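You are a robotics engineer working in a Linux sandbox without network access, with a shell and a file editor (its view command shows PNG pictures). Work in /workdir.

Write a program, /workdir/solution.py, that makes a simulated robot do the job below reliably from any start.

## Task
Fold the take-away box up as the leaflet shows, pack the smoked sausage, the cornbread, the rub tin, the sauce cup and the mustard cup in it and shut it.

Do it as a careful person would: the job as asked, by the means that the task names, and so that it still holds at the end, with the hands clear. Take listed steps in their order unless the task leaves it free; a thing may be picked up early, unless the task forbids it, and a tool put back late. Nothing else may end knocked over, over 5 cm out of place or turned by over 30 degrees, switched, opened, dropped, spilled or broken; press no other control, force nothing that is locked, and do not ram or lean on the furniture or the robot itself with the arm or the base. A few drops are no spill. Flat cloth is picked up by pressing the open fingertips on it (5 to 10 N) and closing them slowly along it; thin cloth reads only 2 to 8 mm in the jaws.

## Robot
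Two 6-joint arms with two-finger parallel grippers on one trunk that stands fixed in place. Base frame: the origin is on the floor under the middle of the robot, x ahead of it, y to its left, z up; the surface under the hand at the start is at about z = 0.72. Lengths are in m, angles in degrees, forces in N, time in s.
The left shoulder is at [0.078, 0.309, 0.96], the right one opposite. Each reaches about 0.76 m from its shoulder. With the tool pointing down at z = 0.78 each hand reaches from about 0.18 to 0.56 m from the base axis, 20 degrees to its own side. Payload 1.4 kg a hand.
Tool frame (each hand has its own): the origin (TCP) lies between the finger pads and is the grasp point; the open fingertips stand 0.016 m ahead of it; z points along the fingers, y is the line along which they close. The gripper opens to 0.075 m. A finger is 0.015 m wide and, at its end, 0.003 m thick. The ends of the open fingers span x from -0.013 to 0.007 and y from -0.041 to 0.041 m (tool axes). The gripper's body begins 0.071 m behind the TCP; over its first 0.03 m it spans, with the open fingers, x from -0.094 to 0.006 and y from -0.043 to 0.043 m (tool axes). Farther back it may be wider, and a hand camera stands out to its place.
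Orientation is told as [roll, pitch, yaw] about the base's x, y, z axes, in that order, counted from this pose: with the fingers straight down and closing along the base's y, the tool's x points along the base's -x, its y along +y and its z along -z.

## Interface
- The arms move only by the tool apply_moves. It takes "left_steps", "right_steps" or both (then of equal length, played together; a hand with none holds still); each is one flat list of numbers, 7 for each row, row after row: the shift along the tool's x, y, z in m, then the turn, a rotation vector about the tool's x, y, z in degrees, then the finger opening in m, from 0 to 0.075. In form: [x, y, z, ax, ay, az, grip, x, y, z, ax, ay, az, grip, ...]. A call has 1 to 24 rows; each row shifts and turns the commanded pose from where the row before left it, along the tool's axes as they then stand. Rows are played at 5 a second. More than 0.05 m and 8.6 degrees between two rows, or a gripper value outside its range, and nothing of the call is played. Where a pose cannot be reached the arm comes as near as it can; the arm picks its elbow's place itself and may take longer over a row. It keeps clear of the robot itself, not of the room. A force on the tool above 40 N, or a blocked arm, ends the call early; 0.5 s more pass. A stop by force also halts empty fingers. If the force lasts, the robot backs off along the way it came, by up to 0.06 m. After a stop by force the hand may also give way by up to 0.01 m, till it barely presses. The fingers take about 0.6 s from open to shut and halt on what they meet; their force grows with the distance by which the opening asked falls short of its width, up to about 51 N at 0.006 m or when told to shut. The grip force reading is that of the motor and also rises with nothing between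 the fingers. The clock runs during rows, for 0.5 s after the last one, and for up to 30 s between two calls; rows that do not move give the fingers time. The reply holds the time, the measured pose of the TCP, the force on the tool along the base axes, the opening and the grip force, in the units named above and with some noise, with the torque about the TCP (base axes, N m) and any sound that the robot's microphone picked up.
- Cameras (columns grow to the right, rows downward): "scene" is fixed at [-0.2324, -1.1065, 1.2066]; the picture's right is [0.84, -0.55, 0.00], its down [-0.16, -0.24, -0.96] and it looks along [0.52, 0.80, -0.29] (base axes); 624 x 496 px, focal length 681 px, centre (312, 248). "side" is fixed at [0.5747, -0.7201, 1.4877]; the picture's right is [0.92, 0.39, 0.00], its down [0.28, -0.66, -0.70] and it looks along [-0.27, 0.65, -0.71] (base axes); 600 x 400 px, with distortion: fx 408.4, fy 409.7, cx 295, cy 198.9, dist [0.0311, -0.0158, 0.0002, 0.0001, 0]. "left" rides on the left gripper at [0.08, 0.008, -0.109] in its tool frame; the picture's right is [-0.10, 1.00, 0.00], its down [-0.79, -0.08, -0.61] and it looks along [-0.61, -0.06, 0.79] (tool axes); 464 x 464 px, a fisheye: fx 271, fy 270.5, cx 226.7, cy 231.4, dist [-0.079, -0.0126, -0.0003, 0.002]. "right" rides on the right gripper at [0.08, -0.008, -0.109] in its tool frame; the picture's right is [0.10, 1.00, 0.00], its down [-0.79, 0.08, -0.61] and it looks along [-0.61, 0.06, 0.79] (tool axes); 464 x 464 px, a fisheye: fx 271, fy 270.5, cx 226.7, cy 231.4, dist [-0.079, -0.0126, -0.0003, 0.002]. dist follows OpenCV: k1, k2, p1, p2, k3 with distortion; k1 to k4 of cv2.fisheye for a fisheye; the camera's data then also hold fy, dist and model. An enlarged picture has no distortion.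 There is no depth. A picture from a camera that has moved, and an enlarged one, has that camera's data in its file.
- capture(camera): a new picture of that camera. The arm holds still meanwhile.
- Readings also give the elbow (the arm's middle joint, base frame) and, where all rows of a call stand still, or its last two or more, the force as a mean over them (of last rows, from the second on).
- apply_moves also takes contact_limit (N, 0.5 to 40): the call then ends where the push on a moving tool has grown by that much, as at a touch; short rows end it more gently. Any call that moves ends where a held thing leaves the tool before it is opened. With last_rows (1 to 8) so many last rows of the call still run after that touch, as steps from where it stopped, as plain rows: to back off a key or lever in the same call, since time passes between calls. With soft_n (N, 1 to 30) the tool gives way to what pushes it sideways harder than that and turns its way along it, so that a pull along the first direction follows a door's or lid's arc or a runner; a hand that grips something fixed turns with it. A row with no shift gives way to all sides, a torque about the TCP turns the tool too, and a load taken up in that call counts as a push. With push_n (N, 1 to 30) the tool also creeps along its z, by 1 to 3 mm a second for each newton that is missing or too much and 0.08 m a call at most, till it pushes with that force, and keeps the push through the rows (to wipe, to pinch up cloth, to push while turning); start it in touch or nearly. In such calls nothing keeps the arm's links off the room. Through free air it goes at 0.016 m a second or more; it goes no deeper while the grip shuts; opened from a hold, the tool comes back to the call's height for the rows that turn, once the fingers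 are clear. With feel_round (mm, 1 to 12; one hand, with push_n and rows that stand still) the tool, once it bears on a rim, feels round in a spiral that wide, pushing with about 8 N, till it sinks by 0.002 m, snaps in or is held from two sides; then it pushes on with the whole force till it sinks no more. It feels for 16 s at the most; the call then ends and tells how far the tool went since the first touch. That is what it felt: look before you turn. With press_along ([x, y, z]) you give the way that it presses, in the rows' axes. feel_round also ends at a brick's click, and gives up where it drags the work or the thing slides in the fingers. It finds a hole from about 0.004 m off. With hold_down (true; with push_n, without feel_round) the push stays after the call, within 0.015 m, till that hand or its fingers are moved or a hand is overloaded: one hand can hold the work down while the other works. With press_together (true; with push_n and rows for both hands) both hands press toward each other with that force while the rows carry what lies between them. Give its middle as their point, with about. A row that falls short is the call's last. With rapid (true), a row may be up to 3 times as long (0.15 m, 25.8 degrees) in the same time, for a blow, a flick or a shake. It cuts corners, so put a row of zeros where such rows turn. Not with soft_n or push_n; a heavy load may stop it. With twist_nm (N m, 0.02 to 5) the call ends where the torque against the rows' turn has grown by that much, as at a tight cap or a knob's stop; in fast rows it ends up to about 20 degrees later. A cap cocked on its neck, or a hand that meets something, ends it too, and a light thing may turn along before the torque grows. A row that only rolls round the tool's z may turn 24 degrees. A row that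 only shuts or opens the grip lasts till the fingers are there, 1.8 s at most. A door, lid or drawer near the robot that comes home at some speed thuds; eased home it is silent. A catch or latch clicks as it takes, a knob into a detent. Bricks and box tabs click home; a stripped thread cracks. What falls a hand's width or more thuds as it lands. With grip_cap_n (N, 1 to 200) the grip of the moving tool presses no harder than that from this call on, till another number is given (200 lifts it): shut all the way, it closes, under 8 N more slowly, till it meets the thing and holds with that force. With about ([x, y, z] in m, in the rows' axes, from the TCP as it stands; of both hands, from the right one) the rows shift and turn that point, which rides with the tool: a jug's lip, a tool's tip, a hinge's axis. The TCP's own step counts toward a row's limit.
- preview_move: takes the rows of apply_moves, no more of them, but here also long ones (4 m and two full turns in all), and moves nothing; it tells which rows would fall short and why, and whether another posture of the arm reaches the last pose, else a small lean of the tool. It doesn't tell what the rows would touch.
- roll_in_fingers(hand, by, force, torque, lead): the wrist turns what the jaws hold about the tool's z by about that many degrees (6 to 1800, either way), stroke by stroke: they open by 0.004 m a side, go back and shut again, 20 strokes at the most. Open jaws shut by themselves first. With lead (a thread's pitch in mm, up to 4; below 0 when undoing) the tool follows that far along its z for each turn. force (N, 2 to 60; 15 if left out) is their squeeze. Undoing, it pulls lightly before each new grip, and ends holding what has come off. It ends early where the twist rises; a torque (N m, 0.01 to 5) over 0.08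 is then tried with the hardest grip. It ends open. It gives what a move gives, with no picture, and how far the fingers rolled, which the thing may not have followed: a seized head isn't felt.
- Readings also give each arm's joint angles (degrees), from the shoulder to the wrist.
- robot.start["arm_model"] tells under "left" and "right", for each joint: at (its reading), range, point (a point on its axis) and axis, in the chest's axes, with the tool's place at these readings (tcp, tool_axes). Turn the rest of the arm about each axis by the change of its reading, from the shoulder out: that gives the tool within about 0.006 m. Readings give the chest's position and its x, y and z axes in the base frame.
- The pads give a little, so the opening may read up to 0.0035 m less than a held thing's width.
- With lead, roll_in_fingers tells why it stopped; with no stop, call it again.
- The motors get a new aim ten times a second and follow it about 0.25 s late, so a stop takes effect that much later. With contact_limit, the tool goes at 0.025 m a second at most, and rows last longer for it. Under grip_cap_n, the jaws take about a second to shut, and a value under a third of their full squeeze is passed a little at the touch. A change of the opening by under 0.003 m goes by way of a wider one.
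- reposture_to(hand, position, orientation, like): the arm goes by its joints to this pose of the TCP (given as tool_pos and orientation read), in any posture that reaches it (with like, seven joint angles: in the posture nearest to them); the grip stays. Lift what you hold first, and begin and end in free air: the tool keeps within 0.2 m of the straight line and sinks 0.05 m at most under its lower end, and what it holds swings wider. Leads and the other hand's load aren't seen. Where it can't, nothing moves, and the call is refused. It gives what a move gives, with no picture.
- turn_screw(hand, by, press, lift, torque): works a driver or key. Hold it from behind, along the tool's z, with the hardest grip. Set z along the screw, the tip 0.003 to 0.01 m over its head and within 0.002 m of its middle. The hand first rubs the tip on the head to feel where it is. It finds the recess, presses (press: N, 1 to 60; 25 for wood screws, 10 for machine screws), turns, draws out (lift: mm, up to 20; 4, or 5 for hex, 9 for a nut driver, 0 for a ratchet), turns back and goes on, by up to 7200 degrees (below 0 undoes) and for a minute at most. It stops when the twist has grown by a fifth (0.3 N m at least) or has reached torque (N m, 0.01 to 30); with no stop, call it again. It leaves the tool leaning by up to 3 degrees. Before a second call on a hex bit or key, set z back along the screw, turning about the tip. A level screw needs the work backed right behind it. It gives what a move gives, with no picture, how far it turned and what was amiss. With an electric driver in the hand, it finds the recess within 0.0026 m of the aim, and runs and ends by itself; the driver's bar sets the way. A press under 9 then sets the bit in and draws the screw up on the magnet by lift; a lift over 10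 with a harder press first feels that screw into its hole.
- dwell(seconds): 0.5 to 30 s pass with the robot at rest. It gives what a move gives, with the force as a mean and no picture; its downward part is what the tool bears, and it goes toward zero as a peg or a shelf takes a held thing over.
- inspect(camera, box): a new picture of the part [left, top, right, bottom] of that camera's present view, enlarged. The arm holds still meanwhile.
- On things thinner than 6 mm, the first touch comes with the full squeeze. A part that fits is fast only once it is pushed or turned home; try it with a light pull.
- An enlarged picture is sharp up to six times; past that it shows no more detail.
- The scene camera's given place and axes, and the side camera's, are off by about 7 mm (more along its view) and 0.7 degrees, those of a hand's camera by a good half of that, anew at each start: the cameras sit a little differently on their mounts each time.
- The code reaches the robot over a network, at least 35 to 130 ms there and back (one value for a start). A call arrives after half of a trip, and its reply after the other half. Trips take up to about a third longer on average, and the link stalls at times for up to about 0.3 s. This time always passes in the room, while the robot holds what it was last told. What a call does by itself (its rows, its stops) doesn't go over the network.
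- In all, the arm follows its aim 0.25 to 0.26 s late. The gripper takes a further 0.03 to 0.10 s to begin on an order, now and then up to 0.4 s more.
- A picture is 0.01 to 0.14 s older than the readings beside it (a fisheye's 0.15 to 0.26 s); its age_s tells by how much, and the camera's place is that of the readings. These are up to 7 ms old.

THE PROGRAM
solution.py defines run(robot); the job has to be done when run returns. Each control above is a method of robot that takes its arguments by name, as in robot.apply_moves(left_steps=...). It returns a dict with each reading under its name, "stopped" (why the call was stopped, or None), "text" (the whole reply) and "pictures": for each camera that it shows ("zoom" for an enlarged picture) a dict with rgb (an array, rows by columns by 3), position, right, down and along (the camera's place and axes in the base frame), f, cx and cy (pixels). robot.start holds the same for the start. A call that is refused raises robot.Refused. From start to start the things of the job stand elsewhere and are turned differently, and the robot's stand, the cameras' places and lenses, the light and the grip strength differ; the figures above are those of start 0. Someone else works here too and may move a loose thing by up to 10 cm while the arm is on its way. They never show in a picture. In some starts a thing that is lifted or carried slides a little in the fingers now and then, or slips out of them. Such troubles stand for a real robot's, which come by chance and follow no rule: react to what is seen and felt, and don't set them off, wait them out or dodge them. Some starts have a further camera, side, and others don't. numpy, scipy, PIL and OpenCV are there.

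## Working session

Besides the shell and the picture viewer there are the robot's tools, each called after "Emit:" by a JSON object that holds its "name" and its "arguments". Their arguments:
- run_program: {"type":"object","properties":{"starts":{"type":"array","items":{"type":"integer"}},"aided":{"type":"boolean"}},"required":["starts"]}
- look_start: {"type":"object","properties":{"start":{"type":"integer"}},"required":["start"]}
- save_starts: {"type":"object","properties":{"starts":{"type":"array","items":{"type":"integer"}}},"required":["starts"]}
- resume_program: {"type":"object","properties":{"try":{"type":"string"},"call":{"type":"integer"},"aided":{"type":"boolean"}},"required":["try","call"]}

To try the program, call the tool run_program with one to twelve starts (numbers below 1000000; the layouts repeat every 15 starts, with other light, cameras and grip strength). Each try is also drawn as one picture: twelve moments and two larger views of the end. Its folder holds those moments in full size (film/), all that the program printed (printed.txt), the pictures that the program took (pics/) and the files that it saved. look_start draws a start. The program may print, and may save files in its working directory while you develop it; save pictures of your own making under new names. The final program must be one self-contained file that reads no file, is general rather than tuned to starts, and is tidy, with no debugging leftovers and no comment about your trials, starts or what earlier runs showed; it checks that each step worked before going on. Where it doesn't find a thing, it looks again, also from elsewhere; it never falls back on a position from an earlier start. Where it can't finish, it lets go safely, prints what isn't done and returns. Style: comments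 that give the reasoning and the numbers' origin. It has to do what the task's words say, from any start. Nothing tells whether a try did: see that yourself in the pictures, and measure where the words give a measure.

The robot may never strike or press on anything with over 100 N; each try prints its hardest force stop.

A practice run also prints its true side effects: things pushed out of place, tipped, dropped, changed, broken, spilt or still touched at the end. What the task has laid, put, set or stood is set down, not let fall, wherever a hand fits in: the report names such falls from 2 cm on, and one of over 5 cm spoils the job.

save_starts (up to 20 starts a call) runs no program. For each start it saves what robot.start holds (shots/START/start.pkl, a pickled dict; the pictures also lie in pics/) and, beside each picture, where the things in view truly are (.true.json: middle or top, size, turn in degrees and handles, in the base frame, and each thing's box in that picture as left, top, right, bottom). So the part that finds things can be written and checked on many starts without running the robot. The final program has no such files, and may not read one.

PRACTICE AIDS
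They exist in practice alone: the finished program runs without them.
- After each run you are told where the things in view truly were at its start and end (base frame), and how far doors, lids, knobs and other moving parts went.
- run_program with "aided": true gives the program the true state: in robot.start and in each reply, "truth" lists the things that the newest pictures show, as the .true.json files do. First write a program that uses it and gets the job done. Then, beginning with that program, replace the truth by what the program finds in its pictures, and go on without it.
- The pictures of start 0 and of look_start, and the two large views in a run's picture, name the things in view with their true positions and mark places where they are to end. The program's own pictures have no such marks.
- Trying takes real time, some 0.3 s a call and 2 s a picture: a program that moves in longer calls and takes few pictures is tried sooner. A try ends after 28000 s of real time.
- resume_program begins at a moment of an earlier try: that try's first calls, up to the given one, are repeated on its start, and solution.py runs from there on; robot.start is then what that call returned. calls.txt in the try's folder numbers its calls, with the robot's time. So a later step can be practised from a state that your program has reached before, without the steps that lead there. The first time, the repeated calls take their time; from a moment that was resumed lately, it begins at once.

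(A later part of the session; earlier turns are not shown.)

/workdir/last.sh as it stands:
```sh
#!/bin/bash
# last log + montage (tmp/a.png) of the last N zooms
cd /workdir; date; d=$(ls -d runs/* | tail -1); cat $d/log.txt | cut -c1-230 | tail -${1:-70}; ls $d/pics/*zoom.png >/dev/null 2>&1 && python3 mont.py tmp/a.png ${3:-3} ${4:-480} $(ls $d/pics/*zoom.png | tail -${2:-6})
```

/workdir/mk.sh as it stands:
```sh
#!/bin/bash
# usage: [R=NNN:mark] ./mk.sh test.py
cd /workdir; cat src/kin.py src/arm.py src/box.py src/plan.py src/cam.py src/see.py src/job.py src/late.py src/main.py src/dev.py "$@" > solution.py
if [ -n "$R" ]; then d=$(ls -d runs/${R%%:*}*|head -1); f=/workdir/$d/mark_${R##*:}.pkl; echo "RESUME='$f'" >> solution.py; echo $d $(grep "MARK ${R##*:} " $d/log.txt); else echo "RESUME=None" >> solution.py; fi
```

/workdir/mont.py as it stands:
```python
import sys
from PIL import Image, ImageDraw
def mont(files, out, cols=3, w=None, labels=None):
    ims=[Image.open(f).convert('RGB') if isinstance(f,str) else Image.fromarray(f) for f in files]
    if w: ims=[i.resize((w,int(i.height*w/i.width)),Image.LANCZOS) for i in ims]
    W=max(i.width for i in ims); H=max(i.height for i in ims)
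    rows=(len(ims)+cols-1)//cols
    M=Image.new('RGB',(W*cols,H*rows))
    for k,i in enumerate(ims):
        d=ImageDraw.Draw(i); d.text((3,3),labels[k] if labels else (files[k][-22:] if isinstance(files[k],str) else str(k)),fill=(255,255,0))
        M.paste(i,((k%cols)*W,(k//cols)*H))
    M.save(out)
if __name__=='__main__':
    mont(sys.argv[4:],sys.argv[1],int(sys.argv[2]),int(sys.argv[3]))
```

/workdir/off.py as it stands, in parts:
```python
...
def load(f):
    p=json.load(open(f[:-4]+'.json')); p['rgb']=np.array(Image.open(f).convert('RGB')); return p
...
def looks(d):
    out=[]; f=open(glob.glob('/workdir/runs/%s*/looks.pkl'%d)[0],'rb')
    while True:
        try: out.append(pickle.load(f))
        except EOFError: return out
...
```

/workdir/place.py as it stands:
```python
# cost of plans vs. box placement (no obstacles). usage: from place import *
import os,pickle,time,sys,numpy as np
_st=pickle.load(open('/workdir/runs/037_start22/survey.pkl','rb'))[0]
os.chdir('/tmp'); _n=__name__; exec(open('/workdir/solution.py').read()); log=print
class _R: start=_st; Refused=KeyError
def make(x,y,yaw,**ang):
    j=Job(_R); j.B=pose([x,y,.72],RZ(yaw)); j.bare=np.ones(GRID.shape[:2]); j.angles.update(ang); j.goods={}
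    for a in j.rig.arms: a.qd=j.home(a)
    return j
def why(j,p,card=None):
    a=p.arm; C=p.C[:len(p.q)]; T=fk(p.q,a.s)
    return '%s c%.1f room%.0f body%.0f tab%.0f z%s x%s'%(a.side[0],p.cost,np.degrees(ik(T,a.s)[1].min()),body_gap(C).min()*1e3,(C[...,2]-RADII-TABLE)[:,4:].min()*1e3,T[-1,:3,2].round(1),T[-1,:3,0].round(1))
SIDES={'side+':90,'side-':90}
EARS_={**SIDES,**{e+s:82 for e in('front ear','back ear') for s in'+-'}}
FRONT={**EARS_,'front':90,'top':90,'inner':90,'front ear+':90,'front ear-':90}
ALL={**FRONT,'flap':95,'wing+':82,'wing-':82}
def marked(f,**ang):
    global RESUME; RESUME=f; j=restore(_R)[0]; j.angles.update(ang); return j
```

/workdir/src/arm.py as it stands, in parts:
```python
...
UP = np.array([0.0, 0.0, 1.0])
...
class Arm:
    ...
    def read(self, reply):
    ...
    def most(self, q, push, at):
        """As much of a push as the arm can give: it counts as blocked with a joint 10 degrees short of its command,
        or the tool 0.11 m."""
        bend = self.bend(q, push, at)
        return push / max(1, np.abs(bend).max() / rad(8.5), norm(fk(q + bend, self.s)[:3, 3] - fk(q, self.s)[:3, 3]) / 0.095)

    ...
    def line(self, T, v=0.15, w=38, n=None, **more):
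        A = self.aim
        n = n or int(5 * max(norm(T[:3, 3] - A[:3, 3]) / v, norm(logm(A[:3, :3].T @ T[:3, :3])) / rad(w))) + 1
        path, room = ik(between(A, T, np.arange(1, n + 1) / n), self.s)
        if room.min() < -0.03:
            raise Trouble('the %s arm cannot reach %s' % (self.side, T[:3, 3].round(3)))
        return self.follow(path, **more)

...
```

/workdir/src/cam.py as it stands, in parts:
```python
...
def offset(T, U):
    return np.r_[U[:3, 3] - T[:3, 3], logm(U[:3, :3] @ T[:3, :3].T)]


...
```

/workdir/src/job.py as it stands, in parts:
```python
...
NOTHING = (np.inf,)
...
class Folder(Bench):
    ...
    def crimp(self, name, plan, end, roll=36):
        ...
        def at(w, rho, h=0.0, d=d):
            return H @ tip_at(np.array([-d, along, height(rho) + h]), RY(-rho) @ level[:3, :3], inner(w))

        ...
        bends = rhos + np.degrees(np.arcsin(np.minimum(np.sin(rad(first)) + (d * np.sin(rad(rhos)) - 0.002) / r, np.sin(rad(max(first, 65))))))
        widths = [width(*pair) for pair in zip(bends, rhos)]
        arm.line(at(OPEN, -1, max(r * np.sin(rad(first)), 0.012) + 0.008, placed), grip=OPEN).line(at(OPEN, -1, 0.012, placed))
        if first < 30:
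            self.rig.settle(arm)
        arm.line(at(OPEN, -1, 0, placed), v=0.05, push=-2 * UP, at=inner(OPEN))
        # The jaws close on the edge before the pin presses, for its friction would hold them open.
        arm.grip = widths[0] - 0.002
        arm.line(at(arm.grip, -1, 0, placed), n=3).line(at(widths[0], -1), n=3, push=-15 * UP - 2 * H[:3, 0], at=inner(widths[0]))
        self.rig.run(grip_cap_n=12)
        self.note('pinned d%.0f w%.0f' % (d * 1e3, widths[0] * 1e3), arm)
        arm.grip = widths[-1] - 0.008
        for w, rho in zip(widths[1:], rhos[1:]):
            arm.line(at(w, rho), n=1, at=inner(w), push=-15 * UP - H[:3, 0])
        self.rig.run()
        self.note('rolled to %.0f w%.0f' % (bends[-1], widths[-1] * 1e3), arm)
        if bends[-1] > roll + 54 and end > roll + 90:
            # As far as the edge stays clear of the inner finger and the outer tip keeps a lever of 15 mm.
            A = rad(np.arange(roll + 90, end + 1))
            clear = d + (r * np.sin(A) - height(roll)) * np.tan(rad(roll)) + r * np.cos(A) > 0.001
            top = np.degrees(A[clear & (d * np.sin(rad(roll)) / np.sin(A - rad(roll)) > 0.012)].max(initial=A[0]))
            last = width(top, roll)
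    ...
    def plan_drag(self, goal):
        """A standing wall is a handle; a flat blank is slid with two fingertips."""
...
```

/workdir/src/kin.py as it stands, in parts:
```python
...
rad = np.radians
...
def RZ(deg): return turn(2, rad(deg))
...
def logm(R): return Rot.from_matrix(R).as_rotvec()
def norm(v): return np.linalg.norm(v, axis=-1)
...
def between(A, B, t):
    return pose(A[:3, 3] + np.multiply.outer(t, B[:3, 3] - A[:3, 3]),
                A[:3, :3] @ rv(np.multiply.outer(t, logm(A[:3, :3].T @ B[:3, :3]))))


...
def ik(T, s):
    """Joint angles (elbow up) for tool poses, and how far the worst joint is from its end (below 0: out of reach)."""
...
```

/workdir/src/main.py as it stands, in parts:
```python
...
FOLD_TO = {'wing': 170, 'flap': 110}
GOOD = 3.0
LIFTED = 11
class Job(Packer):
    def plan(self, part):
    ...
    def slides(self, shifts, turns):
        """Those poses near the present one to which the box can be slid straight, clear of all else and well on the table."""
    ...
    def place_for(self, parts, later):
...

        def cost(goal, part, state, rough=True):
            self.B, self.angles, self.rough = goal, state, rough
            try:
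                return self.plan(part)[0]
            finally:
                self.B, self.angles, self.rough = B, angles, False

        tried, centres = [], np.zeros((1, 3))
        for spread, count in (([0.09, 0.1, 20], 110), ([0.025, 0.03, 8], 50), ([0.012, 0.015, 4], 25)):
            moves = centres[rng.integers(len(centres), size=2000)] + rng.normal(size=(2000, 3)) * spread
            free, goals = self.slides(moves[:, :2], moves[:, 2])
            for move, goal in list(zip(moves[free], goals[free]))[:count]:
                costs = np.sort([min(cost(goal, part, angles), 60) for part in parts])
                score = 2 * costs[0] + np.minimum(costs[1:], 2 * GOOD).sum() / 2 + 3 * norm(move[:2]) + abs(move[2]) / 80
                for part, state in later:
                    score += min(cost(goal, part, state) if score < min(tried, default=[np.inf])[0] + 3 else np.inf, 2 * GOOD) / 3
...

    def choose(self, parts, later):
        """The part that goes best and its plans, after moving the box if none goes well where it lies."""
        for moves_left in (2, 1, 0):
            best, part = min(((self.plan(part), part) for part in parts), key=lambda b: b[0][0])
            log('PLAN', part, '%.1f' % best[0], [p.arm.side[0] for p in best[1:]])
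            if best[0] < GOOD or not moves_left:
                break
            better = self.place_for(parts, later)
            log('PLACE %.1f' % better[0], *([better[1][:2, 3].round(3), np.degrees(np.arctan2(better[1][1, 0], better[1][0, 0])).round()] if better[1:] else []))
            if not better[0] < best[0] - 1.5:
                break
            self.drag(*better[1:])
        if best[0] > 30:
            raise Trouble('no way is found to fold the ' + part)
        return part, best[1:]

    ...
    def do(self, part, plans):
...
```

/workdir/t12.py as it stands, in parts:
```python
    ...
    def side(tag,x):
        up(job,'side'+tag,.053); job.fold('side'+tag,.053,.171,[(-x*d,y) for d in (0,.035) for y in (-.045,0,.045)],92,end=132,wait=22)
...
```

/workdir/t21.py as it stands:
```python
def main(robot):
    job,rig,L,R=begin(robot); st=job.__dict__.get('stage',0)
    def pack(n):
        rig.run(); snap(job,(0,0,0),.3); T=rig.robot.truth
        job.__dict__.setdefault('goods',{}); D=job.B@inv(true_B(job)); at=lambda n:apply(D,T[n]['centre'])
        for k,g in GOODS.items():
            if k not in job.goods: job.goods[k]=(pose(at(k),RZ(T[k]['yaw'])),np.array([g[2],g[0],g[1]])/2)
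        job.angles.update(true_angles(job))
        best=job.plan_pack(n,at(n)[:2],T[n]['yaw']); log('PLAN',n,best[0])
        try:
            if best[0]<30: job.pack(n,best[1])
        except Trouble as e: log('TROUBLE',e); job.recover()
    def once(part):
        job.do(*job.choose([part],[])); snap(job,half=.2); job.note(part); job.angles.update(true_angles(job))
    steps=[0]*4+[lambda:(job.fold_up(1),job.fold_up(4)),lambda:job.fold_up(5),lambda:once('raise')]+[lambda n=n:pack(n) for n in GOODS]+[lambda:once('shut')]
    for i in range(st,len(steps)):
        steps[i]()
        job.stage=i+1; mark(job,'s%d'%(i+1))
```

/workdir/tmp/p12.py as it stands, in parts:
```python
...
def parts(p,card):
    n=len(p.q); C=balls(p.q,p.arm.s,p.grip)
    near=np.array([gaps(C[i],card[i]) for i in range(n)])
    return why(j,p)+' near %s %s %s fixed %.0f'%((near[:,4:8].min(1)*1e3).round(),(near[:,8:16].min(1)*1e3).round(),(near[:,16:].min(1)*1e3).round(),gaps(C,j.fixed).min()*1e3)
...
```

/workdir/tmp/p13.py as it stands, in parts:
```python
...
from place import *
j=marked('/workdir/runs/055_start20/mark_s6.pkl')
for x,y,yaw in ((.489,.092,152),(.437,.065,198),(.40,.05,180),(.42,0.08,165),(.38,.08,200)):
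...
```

```bash
cd /workdir && python3 - <<'E'
s=open('src/main.py').read()
a=s.index("        tried, centres = [], np.zeros((1, 3))"); b=s.index("    def choose(")
new='''        # The search starts from where the box is and from where the arms do such a part best, the lid to the same side.
        x, y, yaw = HOMES.get(parts[0].rstrip('+-'), (0.43, 0, 185))
        y, yaw = (y, yaw) if B[1, 1] < 0 else (-y, 180 - yaw)
        tried, centres = [], np.array([(0, 0, 0), (x - B[0, 3], y - B[1, 3], np.degrees(logm(RZ(yaw) @ B[:3, :3].T)[2]))])
        for spread, count in (([0.06, 0.07, 14], 110), ([0.025, 0.03, 8], 50), ([0.012, 0.015, 4], 25)):
            moves = centres[rng.integers(len(centres), size=2000)] + rng.normal(size=(2000, 3)) * spread
            free, goals = self.slides(moves[:, :2], moves[:, 2])
            for move, goal in list(zip(moves[free], goals[free]))[:count]:
                costs = np.sort([min(cost(goal, part, angles), 60) for part in parts])
                score = 2 * costs[0] + np.minimum(costs[1:], 2 * GOOD).sum() / 2 + 3 * norm(move[:2]) + abs(move[2]) / 80
                for part, state in later:
                    score += min(cost(goal, part, state) if score < min(tried, default=[np.inf])[0] + 3 else np.inf, 2 * GOOD) / 3
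                tried.append((score, *move))
            centres = np.array(sorted(tried)[:4] or [(0, 0, 0, 0)])[:, 1:]
        best = NOTHING
        for _, *move in sorted(tried)[:8]:
            goal = self.slides(np.array([move[:2]]), np.array(move[2:]))[1][0]
            best = min(best, (min(cost(goal, part, angles, False) for part in parts) + self.plan_leg(goal)[0] / 3, goal), key=lambda b: b[0])
            if best[0] < GOOD:
                break
        return best

    def plan_leg(self, goal):
        """A drag to the goal or, where no hand reaches that far in one go, part of the way."""
        legs = []
        for share in (1, 0.6, 0.35):
            stop = between(self.B, goal, np.array([share]))[0]
            cost, *plan = self.plan_drag(stop)
            legs.append((cost + 6 * (1 - share), stop, *plan))
        return min(legs, key=lambda leg: leg[0])

    def move_box(self, goal):
        for _ in range(4):
            cost, *leg = self.plan_leg(goal)
            if cost > 30:
                return
            self.drag(*leg)
            if norm(offset(self.B, goal) / [0.015, 0.015, 1, 1, 1, rad(6)]) < 1:
                return

'''
s=s[:a]+new+s[b:]
s=s.replace("self.drag(*better[1:])","self.move_box(better[1])")
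s=s.replace("GOOD = 3.0","HOMES = {'wing': (0.52, 0.09, 145), 'raise': (0.43, 0, 197), 'shut': (0.4, -0.07, 200)}\nGOOD = 3.0")
open('src/main.py','w').write(s)
s=open('src/job.py').read()
s=s.replace("""        arm.line(at(arm.grip, -1, 0, placed), n=3).line(at(widths[0], -1), n=3, push=-15 * UP - 2 * H[:3, 0], at=inner(widths[0]))""",
"""        pin = lambda w, rho: arm.most(ik(at(w, rho), arm.s)[0], -(21 if first < 45 else 15) * UP - H[:3, 0], inner(w))
        arm.line(at(arm.grip, -1, 0, placed), n=3).line(at(widths[0], -1), n=3, push=pin(widths[0], -1), at=inner(widths[0]))""")
s=s.replace("arm.line(at(w, rho), n=1, at=inner(w), push=-15 * UP - H[:3, 0])","arm.line(at(w, rho), n=1, at=inner(w), push=pin(w, rho))")
open('src/job.py','w').write(s)
s=open('t21.py').read()
s=s.replace("job.do(*job.choose([part],[]))","job.do(*job.choose([part],[('shut',{**job.angles,'back':42})]*(part=='raise')))")
open('t21.py','w').write(s)
E
R=065_start20:s6 ./mk.sh t21.py; grep -n "def between" -A8 src/kin.py; cat > tmp/p19.py <<'E'
import sys; sys.path.insert(0,'/workdir')
from place import *
j=marked('/workdir/runs/065_start20/mark_s6.pkl'); print(j.angles)
def drag(goal,plan):
    print('drag',plan.arm.side,'%.1f'%plan.cost,goal[:2,3].round(3),np.degrees(np.arctan2(goal[1,0],goal[0,0])).round()); j.B=goal
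j.drag=drag
t=time.time(); j.choose(['raise'],[('shut',{**j.angles,'back':42})]); print(time.time()-t)
j.angles['back']=42; j.choose(['shut'],[]); print(time.time()-t)
E
python3 tmp/p19.py
```

```text
runs/065_start20 MARK s6 609
51:def between(A, B, t):
52-    return pose(A[:3, 3] + np.multiply.outer(t, B[:3, 3] - A[:3, 3]),
53-                A[:3, :3] @ rv(np.multiply.outer(t, logm(A[:3, :3].T @ B[:3, :3]))))
54-
55-
56-def frames(q, s):
57-    """Poses of upper arm, forearm, the two wrist links and the tool; s is 1 for the right arm, -1 for the left."""
58-    A = turn(2, s * q[..., 0])
59-    p = np.array([0.06, -0.3 * s, 0.96]) + 0.02 * A[..., 0]
{'front': 89.6, 'top': 80.8, 'inner': 98.4, 'back': 0, 'lid': 0, 'flap': 55.9, 'side+': 91.3, 'front ear+': 89.6, 'back ear+': 91.0, 'wing+': 96.6, 'side-': 91.4, 'front ear-': 89.6, 'back ear-': 89.1, 'wing-': 101.4}
PLAN raise 93.9 ['l', 'r']
PLACE 1.9 [0.366 0.015] -145.0
drag right 0.4 [0.435 0.032] -180.0
drag right 0.1 [0.366 0.015] -145.0
PLAN raise 0.9 ['r', 'l']
9.475940465927124
PLAN shut 2.2 ['r', 'l']
9.500246047973633
```

Emit:
{"name": "resume_program", "arguments": {"try": "runs/065_start20", "call": 609, "aided": true}}

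```text
start 20: the program ran to its end; ended at 1424 s after 155 calls; force stops 1, the hardest at 40 N; side effects: none; picture: runs/066_start20/film.png
truly, at the start (base frame, m): take-away box middle [0.45, -0.016, 0.721], turned -175.0 degrees; smoked sausage middle [0.361, 0.318, 0.739], turned 168.0 degrees; take-away box inside top [0.45, -0.018, 0.723], turned -175.0 degrees; cornbread middle [0.479, 0.293, 0.741], turned 78.0 degrees; rub tin middle [0.501, -0.447, 0.739], turned -97.0 degrees; sauce cup middle [0.332, -0.426, 0.742], turned -97.0 degrees; mustard cup middle [0.416, -0.437, 0.742], turned -97.0 degrees; take-away box right lid wing middle [0.352, -0.255, 0.721], turned to 0.0 degrees (shut 90.0, open 0.0); take-away box right back ear middle [0.332, -0.142, 0.721], turned to 0.0 degrees (shut 90.0, open 0.0); take-away box right front ear middle [0.313, 0.087, 0.721], turned to -0.0 degrees (shut 90.0, open 0.0); take-away box lid middle [0.469, -0.242, 0.721], turned to 0.0 degrees (shut 90.0, open 0.0); take-away box back wall middle [0.46, -0.132, 0.721], turned to -0.0 degrees (shut 90.0, open 0.0); take-away box right side middle [0.322, -0.027, 0.721], turned to 0.0 degrees (shut 90.0, open 0.0); take-away box lid flap middle [0.478, -0.347, 0.721], turned to 0.0 degrees (shut 90.0, open 0.0); take-away box front wall middle [0.44, 0.099, 0.721], turned to -0.0 degrees (shut 90.0, open 0.0); take-away box wall top middle [0.438, 0.129, 0.721], turned to -0.0 degrees (shut 90.0, open 0.0)
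truly, at the end (base frame, m): take-away box middle [0.364, 0.054, 0.721], turned -149.0 degrees; smoked sausage middle [0.368, 0.101, 0.734], turned -151.0 degrees; take-away box inside top [0.365, 0.052, 0.723], turned -149.0 degrees; cornbread middle [0.299, 0.059, 0.736], turned 28.0 degrees; rub tin middle [0.388, 0.027, 0.734], turned -92.0 degrees; sauce cup middle [0.345, -0.003, 0.737], turned -93.0 degrees; mustard cup middle [0.443, 0.057, 0.737], turned -91.0 degrees; take-away box wall top middle [0.319, 0.127, 0.775], turned to 84.2 degrees (shut 90.0, open 0.0); take-away box inner wall middle [0.321, 0.124, 0.749], turned to 95.0 degrees (shut 90.0, open 0.0); take-away box front wall middle [0.317, 0.13, 0.748], turned to 89.5 degrees (shut 90.0, open 0.0); take-away box right front ear middle [0.258, 0.09, 0.748], turned to 89.6 degrees (shut 90.0, open 0.0); take-away box left side middle [0.45, 0.106, 0.748], turned to 91.4 degrees (shut 90.0, open 0.0); take-away box right side middle [0.277, 0.001, 0.748], turned to 90.4 degrees (shut 90.0, open 0.0); take-away box left back ear middle [0.47, 0.017, 0.747], turned to 88.9 degrees (shut 90.0, open 0.0); take-away box right back ear middle [0.346, -0.057, 0.748], turned to 90.8 degrees (shut 90.0, open 0.0); take-away box back wall middle [0.424, -0.045, 0.721], turned to 0.0 degrees (shut 90.0, open 0.0)
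truly, parts that move: take-away box right lid wing turns from 90 (shut) to 0 (open) degrees: 0 at the start, 0 to 167 on the way, 96.5 at the end; take-away box right back ear turns from 90 (shut) to 0 (open) degrees: 0 at the start, 0 to 157.5 on the way, 90.8 at the end; take-away box right front ear turns from 90 (shut) to 0 (open) degrees: -0 at the start, -0 to 89.6 on the way, 89.6 at the end; take-away box lid turns from 90 (shut) to 0 (open) degrees: 0 at the start, -0.3 to 0.1 on the way, 0 at the end; take-away box back wall turns from 90 (shut) to 0 (open) degrees: -0 at the start, -1.7 to 0.2 on the way, 0 at the end; take-away box right side turns from 90 (shut) to 0 (open) degrees: 0 at the start, 0 to 91.5 on the way, 90.4 at the end; take-away box lid flap turns from 90 (shut) to 0 (open) degrees: 0 at the start, 0 to 116.8 on the way, 56.8 at the end; take-away box front wall turns from 90 (shut) to 0 (open) degrees: -0 at the start, -0 to 89.6 on the way, 89.5 at the end
```

```bash
cd /workdir && ./last.sh 70 12 4 400 | grep -v "^  look" | cut -c1-190
```

```text
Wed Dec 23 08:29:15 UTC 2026
PLAN raise 93.9 ['l', 'r']
PLACE 1.9 [0.366 0.015] -145.0
618 t1183 slid r 106,173,39 e 0,-3,2 F 1,2,2 w2 g51 | side+=91 | dB 41,91 51 z4 t2
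  cheat [ 14. -13.]
630 t1198 slid r 167,64,38 e 1,0,2 F -2,-2,-2 w2 g51 | back=-2 | dB 80,4 34 z6 t1
  cheat [15. -1.]
PLAN raise 0.9 ['r', 'l']
641 t1214 hold l -100,9,33 e 0,-1,-2 F 1,-0,8 w2 g51 | back=0 | dB -4,-5 -3
  cheat [-1.  6.]
648 t1224 raised r -0,79,231 e -0,-1,-3 F 1,2,-0 w0 g37 l -99,10,34 e -0,0,-1 F 2,-1,9 w2 g51 |  
654 t1237 measure lid |  
655 t1237 raise |  
MARK s7 655
PLAN smoked sausage 0.9144261923108686
662 t1250 picked smoked sausage l -135,-241,102/-150,-257,102 e 0,-2,1 F 0,-1,-2 w22 g14 | flap=57 
669 t1258 down l -29,-23,14/-29,-45,14 e -1,1,8 F 3,0,6 w22 g13 |  
MARK s8 670
PLAN cornbread 1.105450778082939
677 t1272 picked cornbread l -249,-151,104/-217,-183,103 e -4,1,-2 F 1,0,-1 w46 g14 |  
684 t1280 down l 55,-8,13/55,-54,13 e -0,-1,3 F 1,1,3 w46 g14 |  
MARK s9 685
PLAN rub tin 0.3474502452070032
692 t1293 picked rub tin r 156,501,92/148,454,93 e -4,4,-8 F -0,-0,-1 w48 g13 |  | dB 1,-3 0
700 t1304 down r -1,55,9/-0,7,10 e -1,-2,3 F 3,0,8 w48 g13 |  
MARK s10 701
PLAN sauce cup 0.5655654011611658
708 t1319 picked sauce cup r 283,394,104/276,353,103 e -7,6,-2 F -0,0,-0 w42 g10 |  
715 t1328 down r 56,56,12/55,15,12 e -1,2,1 F 0,0,0 w42 g10 |  
MARK s11 716
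PLAN mustard cup 0.6183124844928753
723 t1341 picked mustard cup r 224,447,99/216,406,99 e -3,2,-7 F 0,-0,-2 w42 g14 |  
730 t1350 down r -58,51,15/-57,9,16 e -1,-3,4 F -1,1,-0 w42 g13 |  
MARK s12 731
PLAN shut 2.8 ['r', 'l']
739 t1364 hold l -105,-39,39 e -4,6,5 F -0,2,12 w2 g51 | top=84 inner=95 | dB -1,16 -3
741 t1365 measure lid |  
744 t1372 115 r -0,36,177/-0,-39,178 e -0,1,2 F 2,0,-0 w75 g0 |  
748 t1379 153 r 1,-31,118/1,-104,101 e 1,-3,2 F 5,4,-0 w75 g0 |  | dB 0,-6 2
750 t1381 156 r 3,-29,97/3,-65,87 e 3,3,-14 F -4,-3,0 w37 g0 |  
752 t1383 168 r 2,-45,78/2,-79,63 e 2,-4,-6 F 3,4,0 w37 g0 |  
754 t1385 171 r 8,-27,65/8,-101,56 e 8,15,-14 F -3,-0,2 w74 g0 |  | dB 1,-25 0
756 t1388 182 r 19,-29,28/19,-104,30 e 19,15,-26 F 0,0,4 w74 g0 |  | dB 0,-5 0
759 t1397 eased r -5,-37,149/-4,-111,154 e -4,8,-4 F -1,-0,-1 w74 g0 |  | dB -1,-2 -1
  cheat [-20.  32.]
761 t1398 measure lid |  
763 t1424 later |  
764 t1424 shut |  
MARK s13 764
```

View /workdir/tmp/a.png

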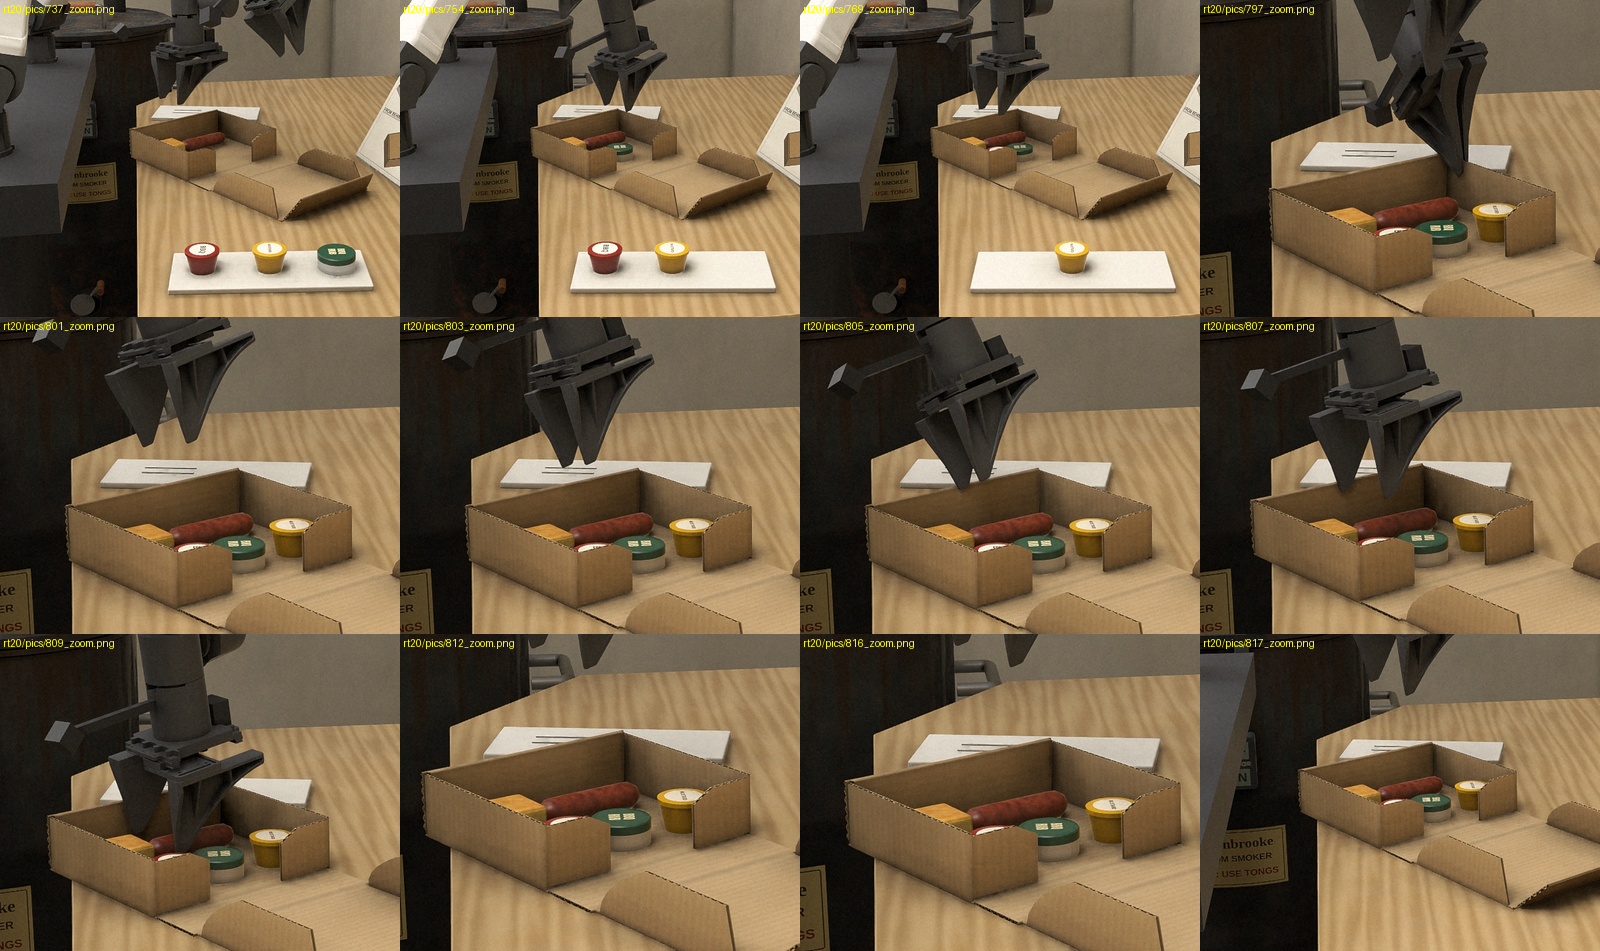

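```bash
cd /workdir
ls shots/0/pics; python3 - <<'E'
import json,glob,numpy as np
for s in range(15):
    f=glob.glob('/workdir/shots/%d/pics/*scene.json'%s)[0]; p=json.load(open(f))
    print(s,np.round(p['position'],2),np.round(p['along'],2),round(p['f']),p['cx'],p['cy'],p.get('dist'),p.get('model'),'side' if glob.glob('/workdir/shots/%d/pics/*side.json'%s) else '')
print(open('/workdir/runs/066_start20/pics/812_zoom.json').read()[:700])
E
python3 mont.py tmp/a.png 5 320 $(for s in $(seq 0 14); do ls shots/$s/pics/*scene.png; done)
```

```text
000_left.json
000_left.png
000_left.true.json
000_right.json
000_right.png
000_right.true.json
000_scene.json
000_scene.png
000_scene.true.json
000_side.json
000_side.png
000_side.true.json
0 [-0.23 -1.11  1.21] [ 0.52  0.8  -0.29] 681 312.0 248.0 None None side
1 [ 0.35 -0.94  1.14] [ 0.03  0.93 -0.37] 593 312.0 248.0 None None side
2 [-0.07 -0.82  1.03] [ 0.64  0.73 -0.22] 643 312.0 248.0 None None side
3 [ 0.34 -0.99  1.07] [ 0.13  0.96 -0.26] 681 312.0 248.0 None None side
4 [0.19 0.85 1.24] [ 0.25 -0.84 -0.48] 644 312.0 248.0 None None side
5 [ 0.32 -0.98  1.07] [ 0.13  0.95 -0.29] 573 312.0 248.0 None None side
6 [-0.07 -0.68  1.23] [ 0.53  0.71 -0.47] 618 312.0 248.0 None None side
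7 [-0.34 -1.11  1.14] [ 0.61  0.76 -0.22] 681 312.0 248.0 None None side
8 [-0.01  0.84  1.06] [ 0.55 -0.81 -0.21] 681 312.0 248.0 None None side
9 [-0.05  0.87  1.2 ] [ 0.55 -0.74 -0.39] 681 312.0 248.0 None None side
10 [-0.4  -0.94  1.25] [ 0.64  0.68 -0.35] 681 312.0 248.0 None None side
11 [0.34 0.99 1.16] [ 0.23 -0.89 -0.4 ] 590 312.0 248.0 None None side
12 [ 0.35 -0.94  1.08] [ 0.01  0.95 -0.3 ] 626 312.0 248.0 None None side
13 [ 0.47 -0.9   1.23] [ 0.01  0.95 -0.31] 681 312.0 248.0 None None side
14 [-0.02 -1.11  1.11] [ 0.42  0.88 -0.22] 681 312.0 248.0 None None side
{"position": [0.265, -1.3159, 1.1816], "right": [0.9875, -0.1578, 0.0], "down": [-0.0426, -0.2666, -0.9629], "along": [0.1519, 0.9508, -0.27], "f": 2682.2, "cx": 524.6, "cy": 189.0, "age_s": 0.044}
```

View /workdir/tmp/a.png

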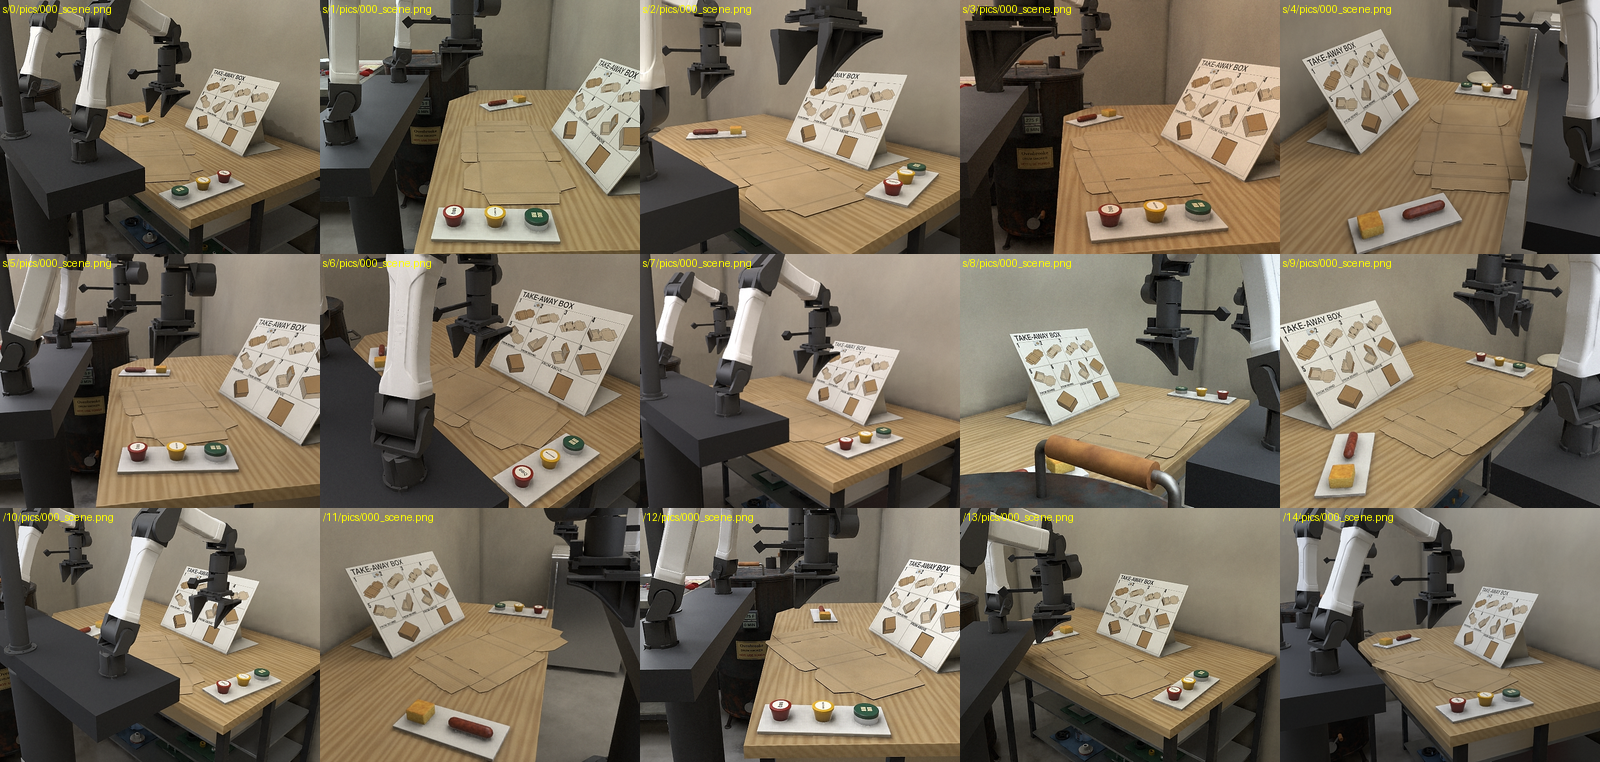

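```bash
cd /workdir && cat > tmp/v1.py <<'E'
import sys; sys.path.insert(0,'/workdir')
from off import *
import os
for d in sorted(glob.glob('/workdir/runs/0[3-6]*/looks.pkl')):
    L=looks(d.split('/')[-2]); 
    if len(L)>8: print(d.split('/')[-2],len(L),sum(l['name'] is not None for l in L),end='; ')
pick=[]
for d,names in (('055_start20',['flap','wing-','lid']),('052_start20',['side+','side-','front ear+','back ear-','inner'])):
    L=looks(d)
    for n in names:
        ls=[l for l in L if l['name']==n]
        pick+=[ls[0],ls[-1]] if ls else []
ims=[]
for l in pick[:15]:
    im=cv2.resize(np.array(l['pic']['rgb'])[:380],None,fx=.86,fy=.86); cv2.putText(im,'%s %s'%(l['name'],l['true'].get(l['name'])),(5,20),0,.6,(255,255,0),2); ims.append(im)
while len(ims)%4: ims.append(0*im)
Image.fromarray(np.vstack([np.hstack(ims[i:i+4]) for i in range(0,len(ims),4)])).save('/workdir/tmp/a.png')
E
python3 tmp/v1.py
```

```text
038_start16 18 5; 038_start20 24 9; 038_start22 34 17; 038_start23 29 14; 040_start16 27 10; 040_start20 35 18; 040_start22 16 6; 040_start23 33 16; 041_start16 23 11; 041_start20 20 10; 041_start22 55 32; 041_start23 39 21; 047_start22 23 20; 048_start22 33 23; 049_start9 12 0; 050_start10 37 24; 050_start20 42 28; 050_start22 48 35; 050_start3 52 37; 051_start10 20 5; 051_start22 18 5; 051_start4 15 4; 051_start6 20 6; 052_start20 50 22; 052_start21 59 28; 052_start22 53 30; 052_start23 46 27; 055_start20 37 23; 056_start20 29 13; 057_start20 17 9; 064_start20 38 24; 065_start20 53 39; 066_start20 15 3; 
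```

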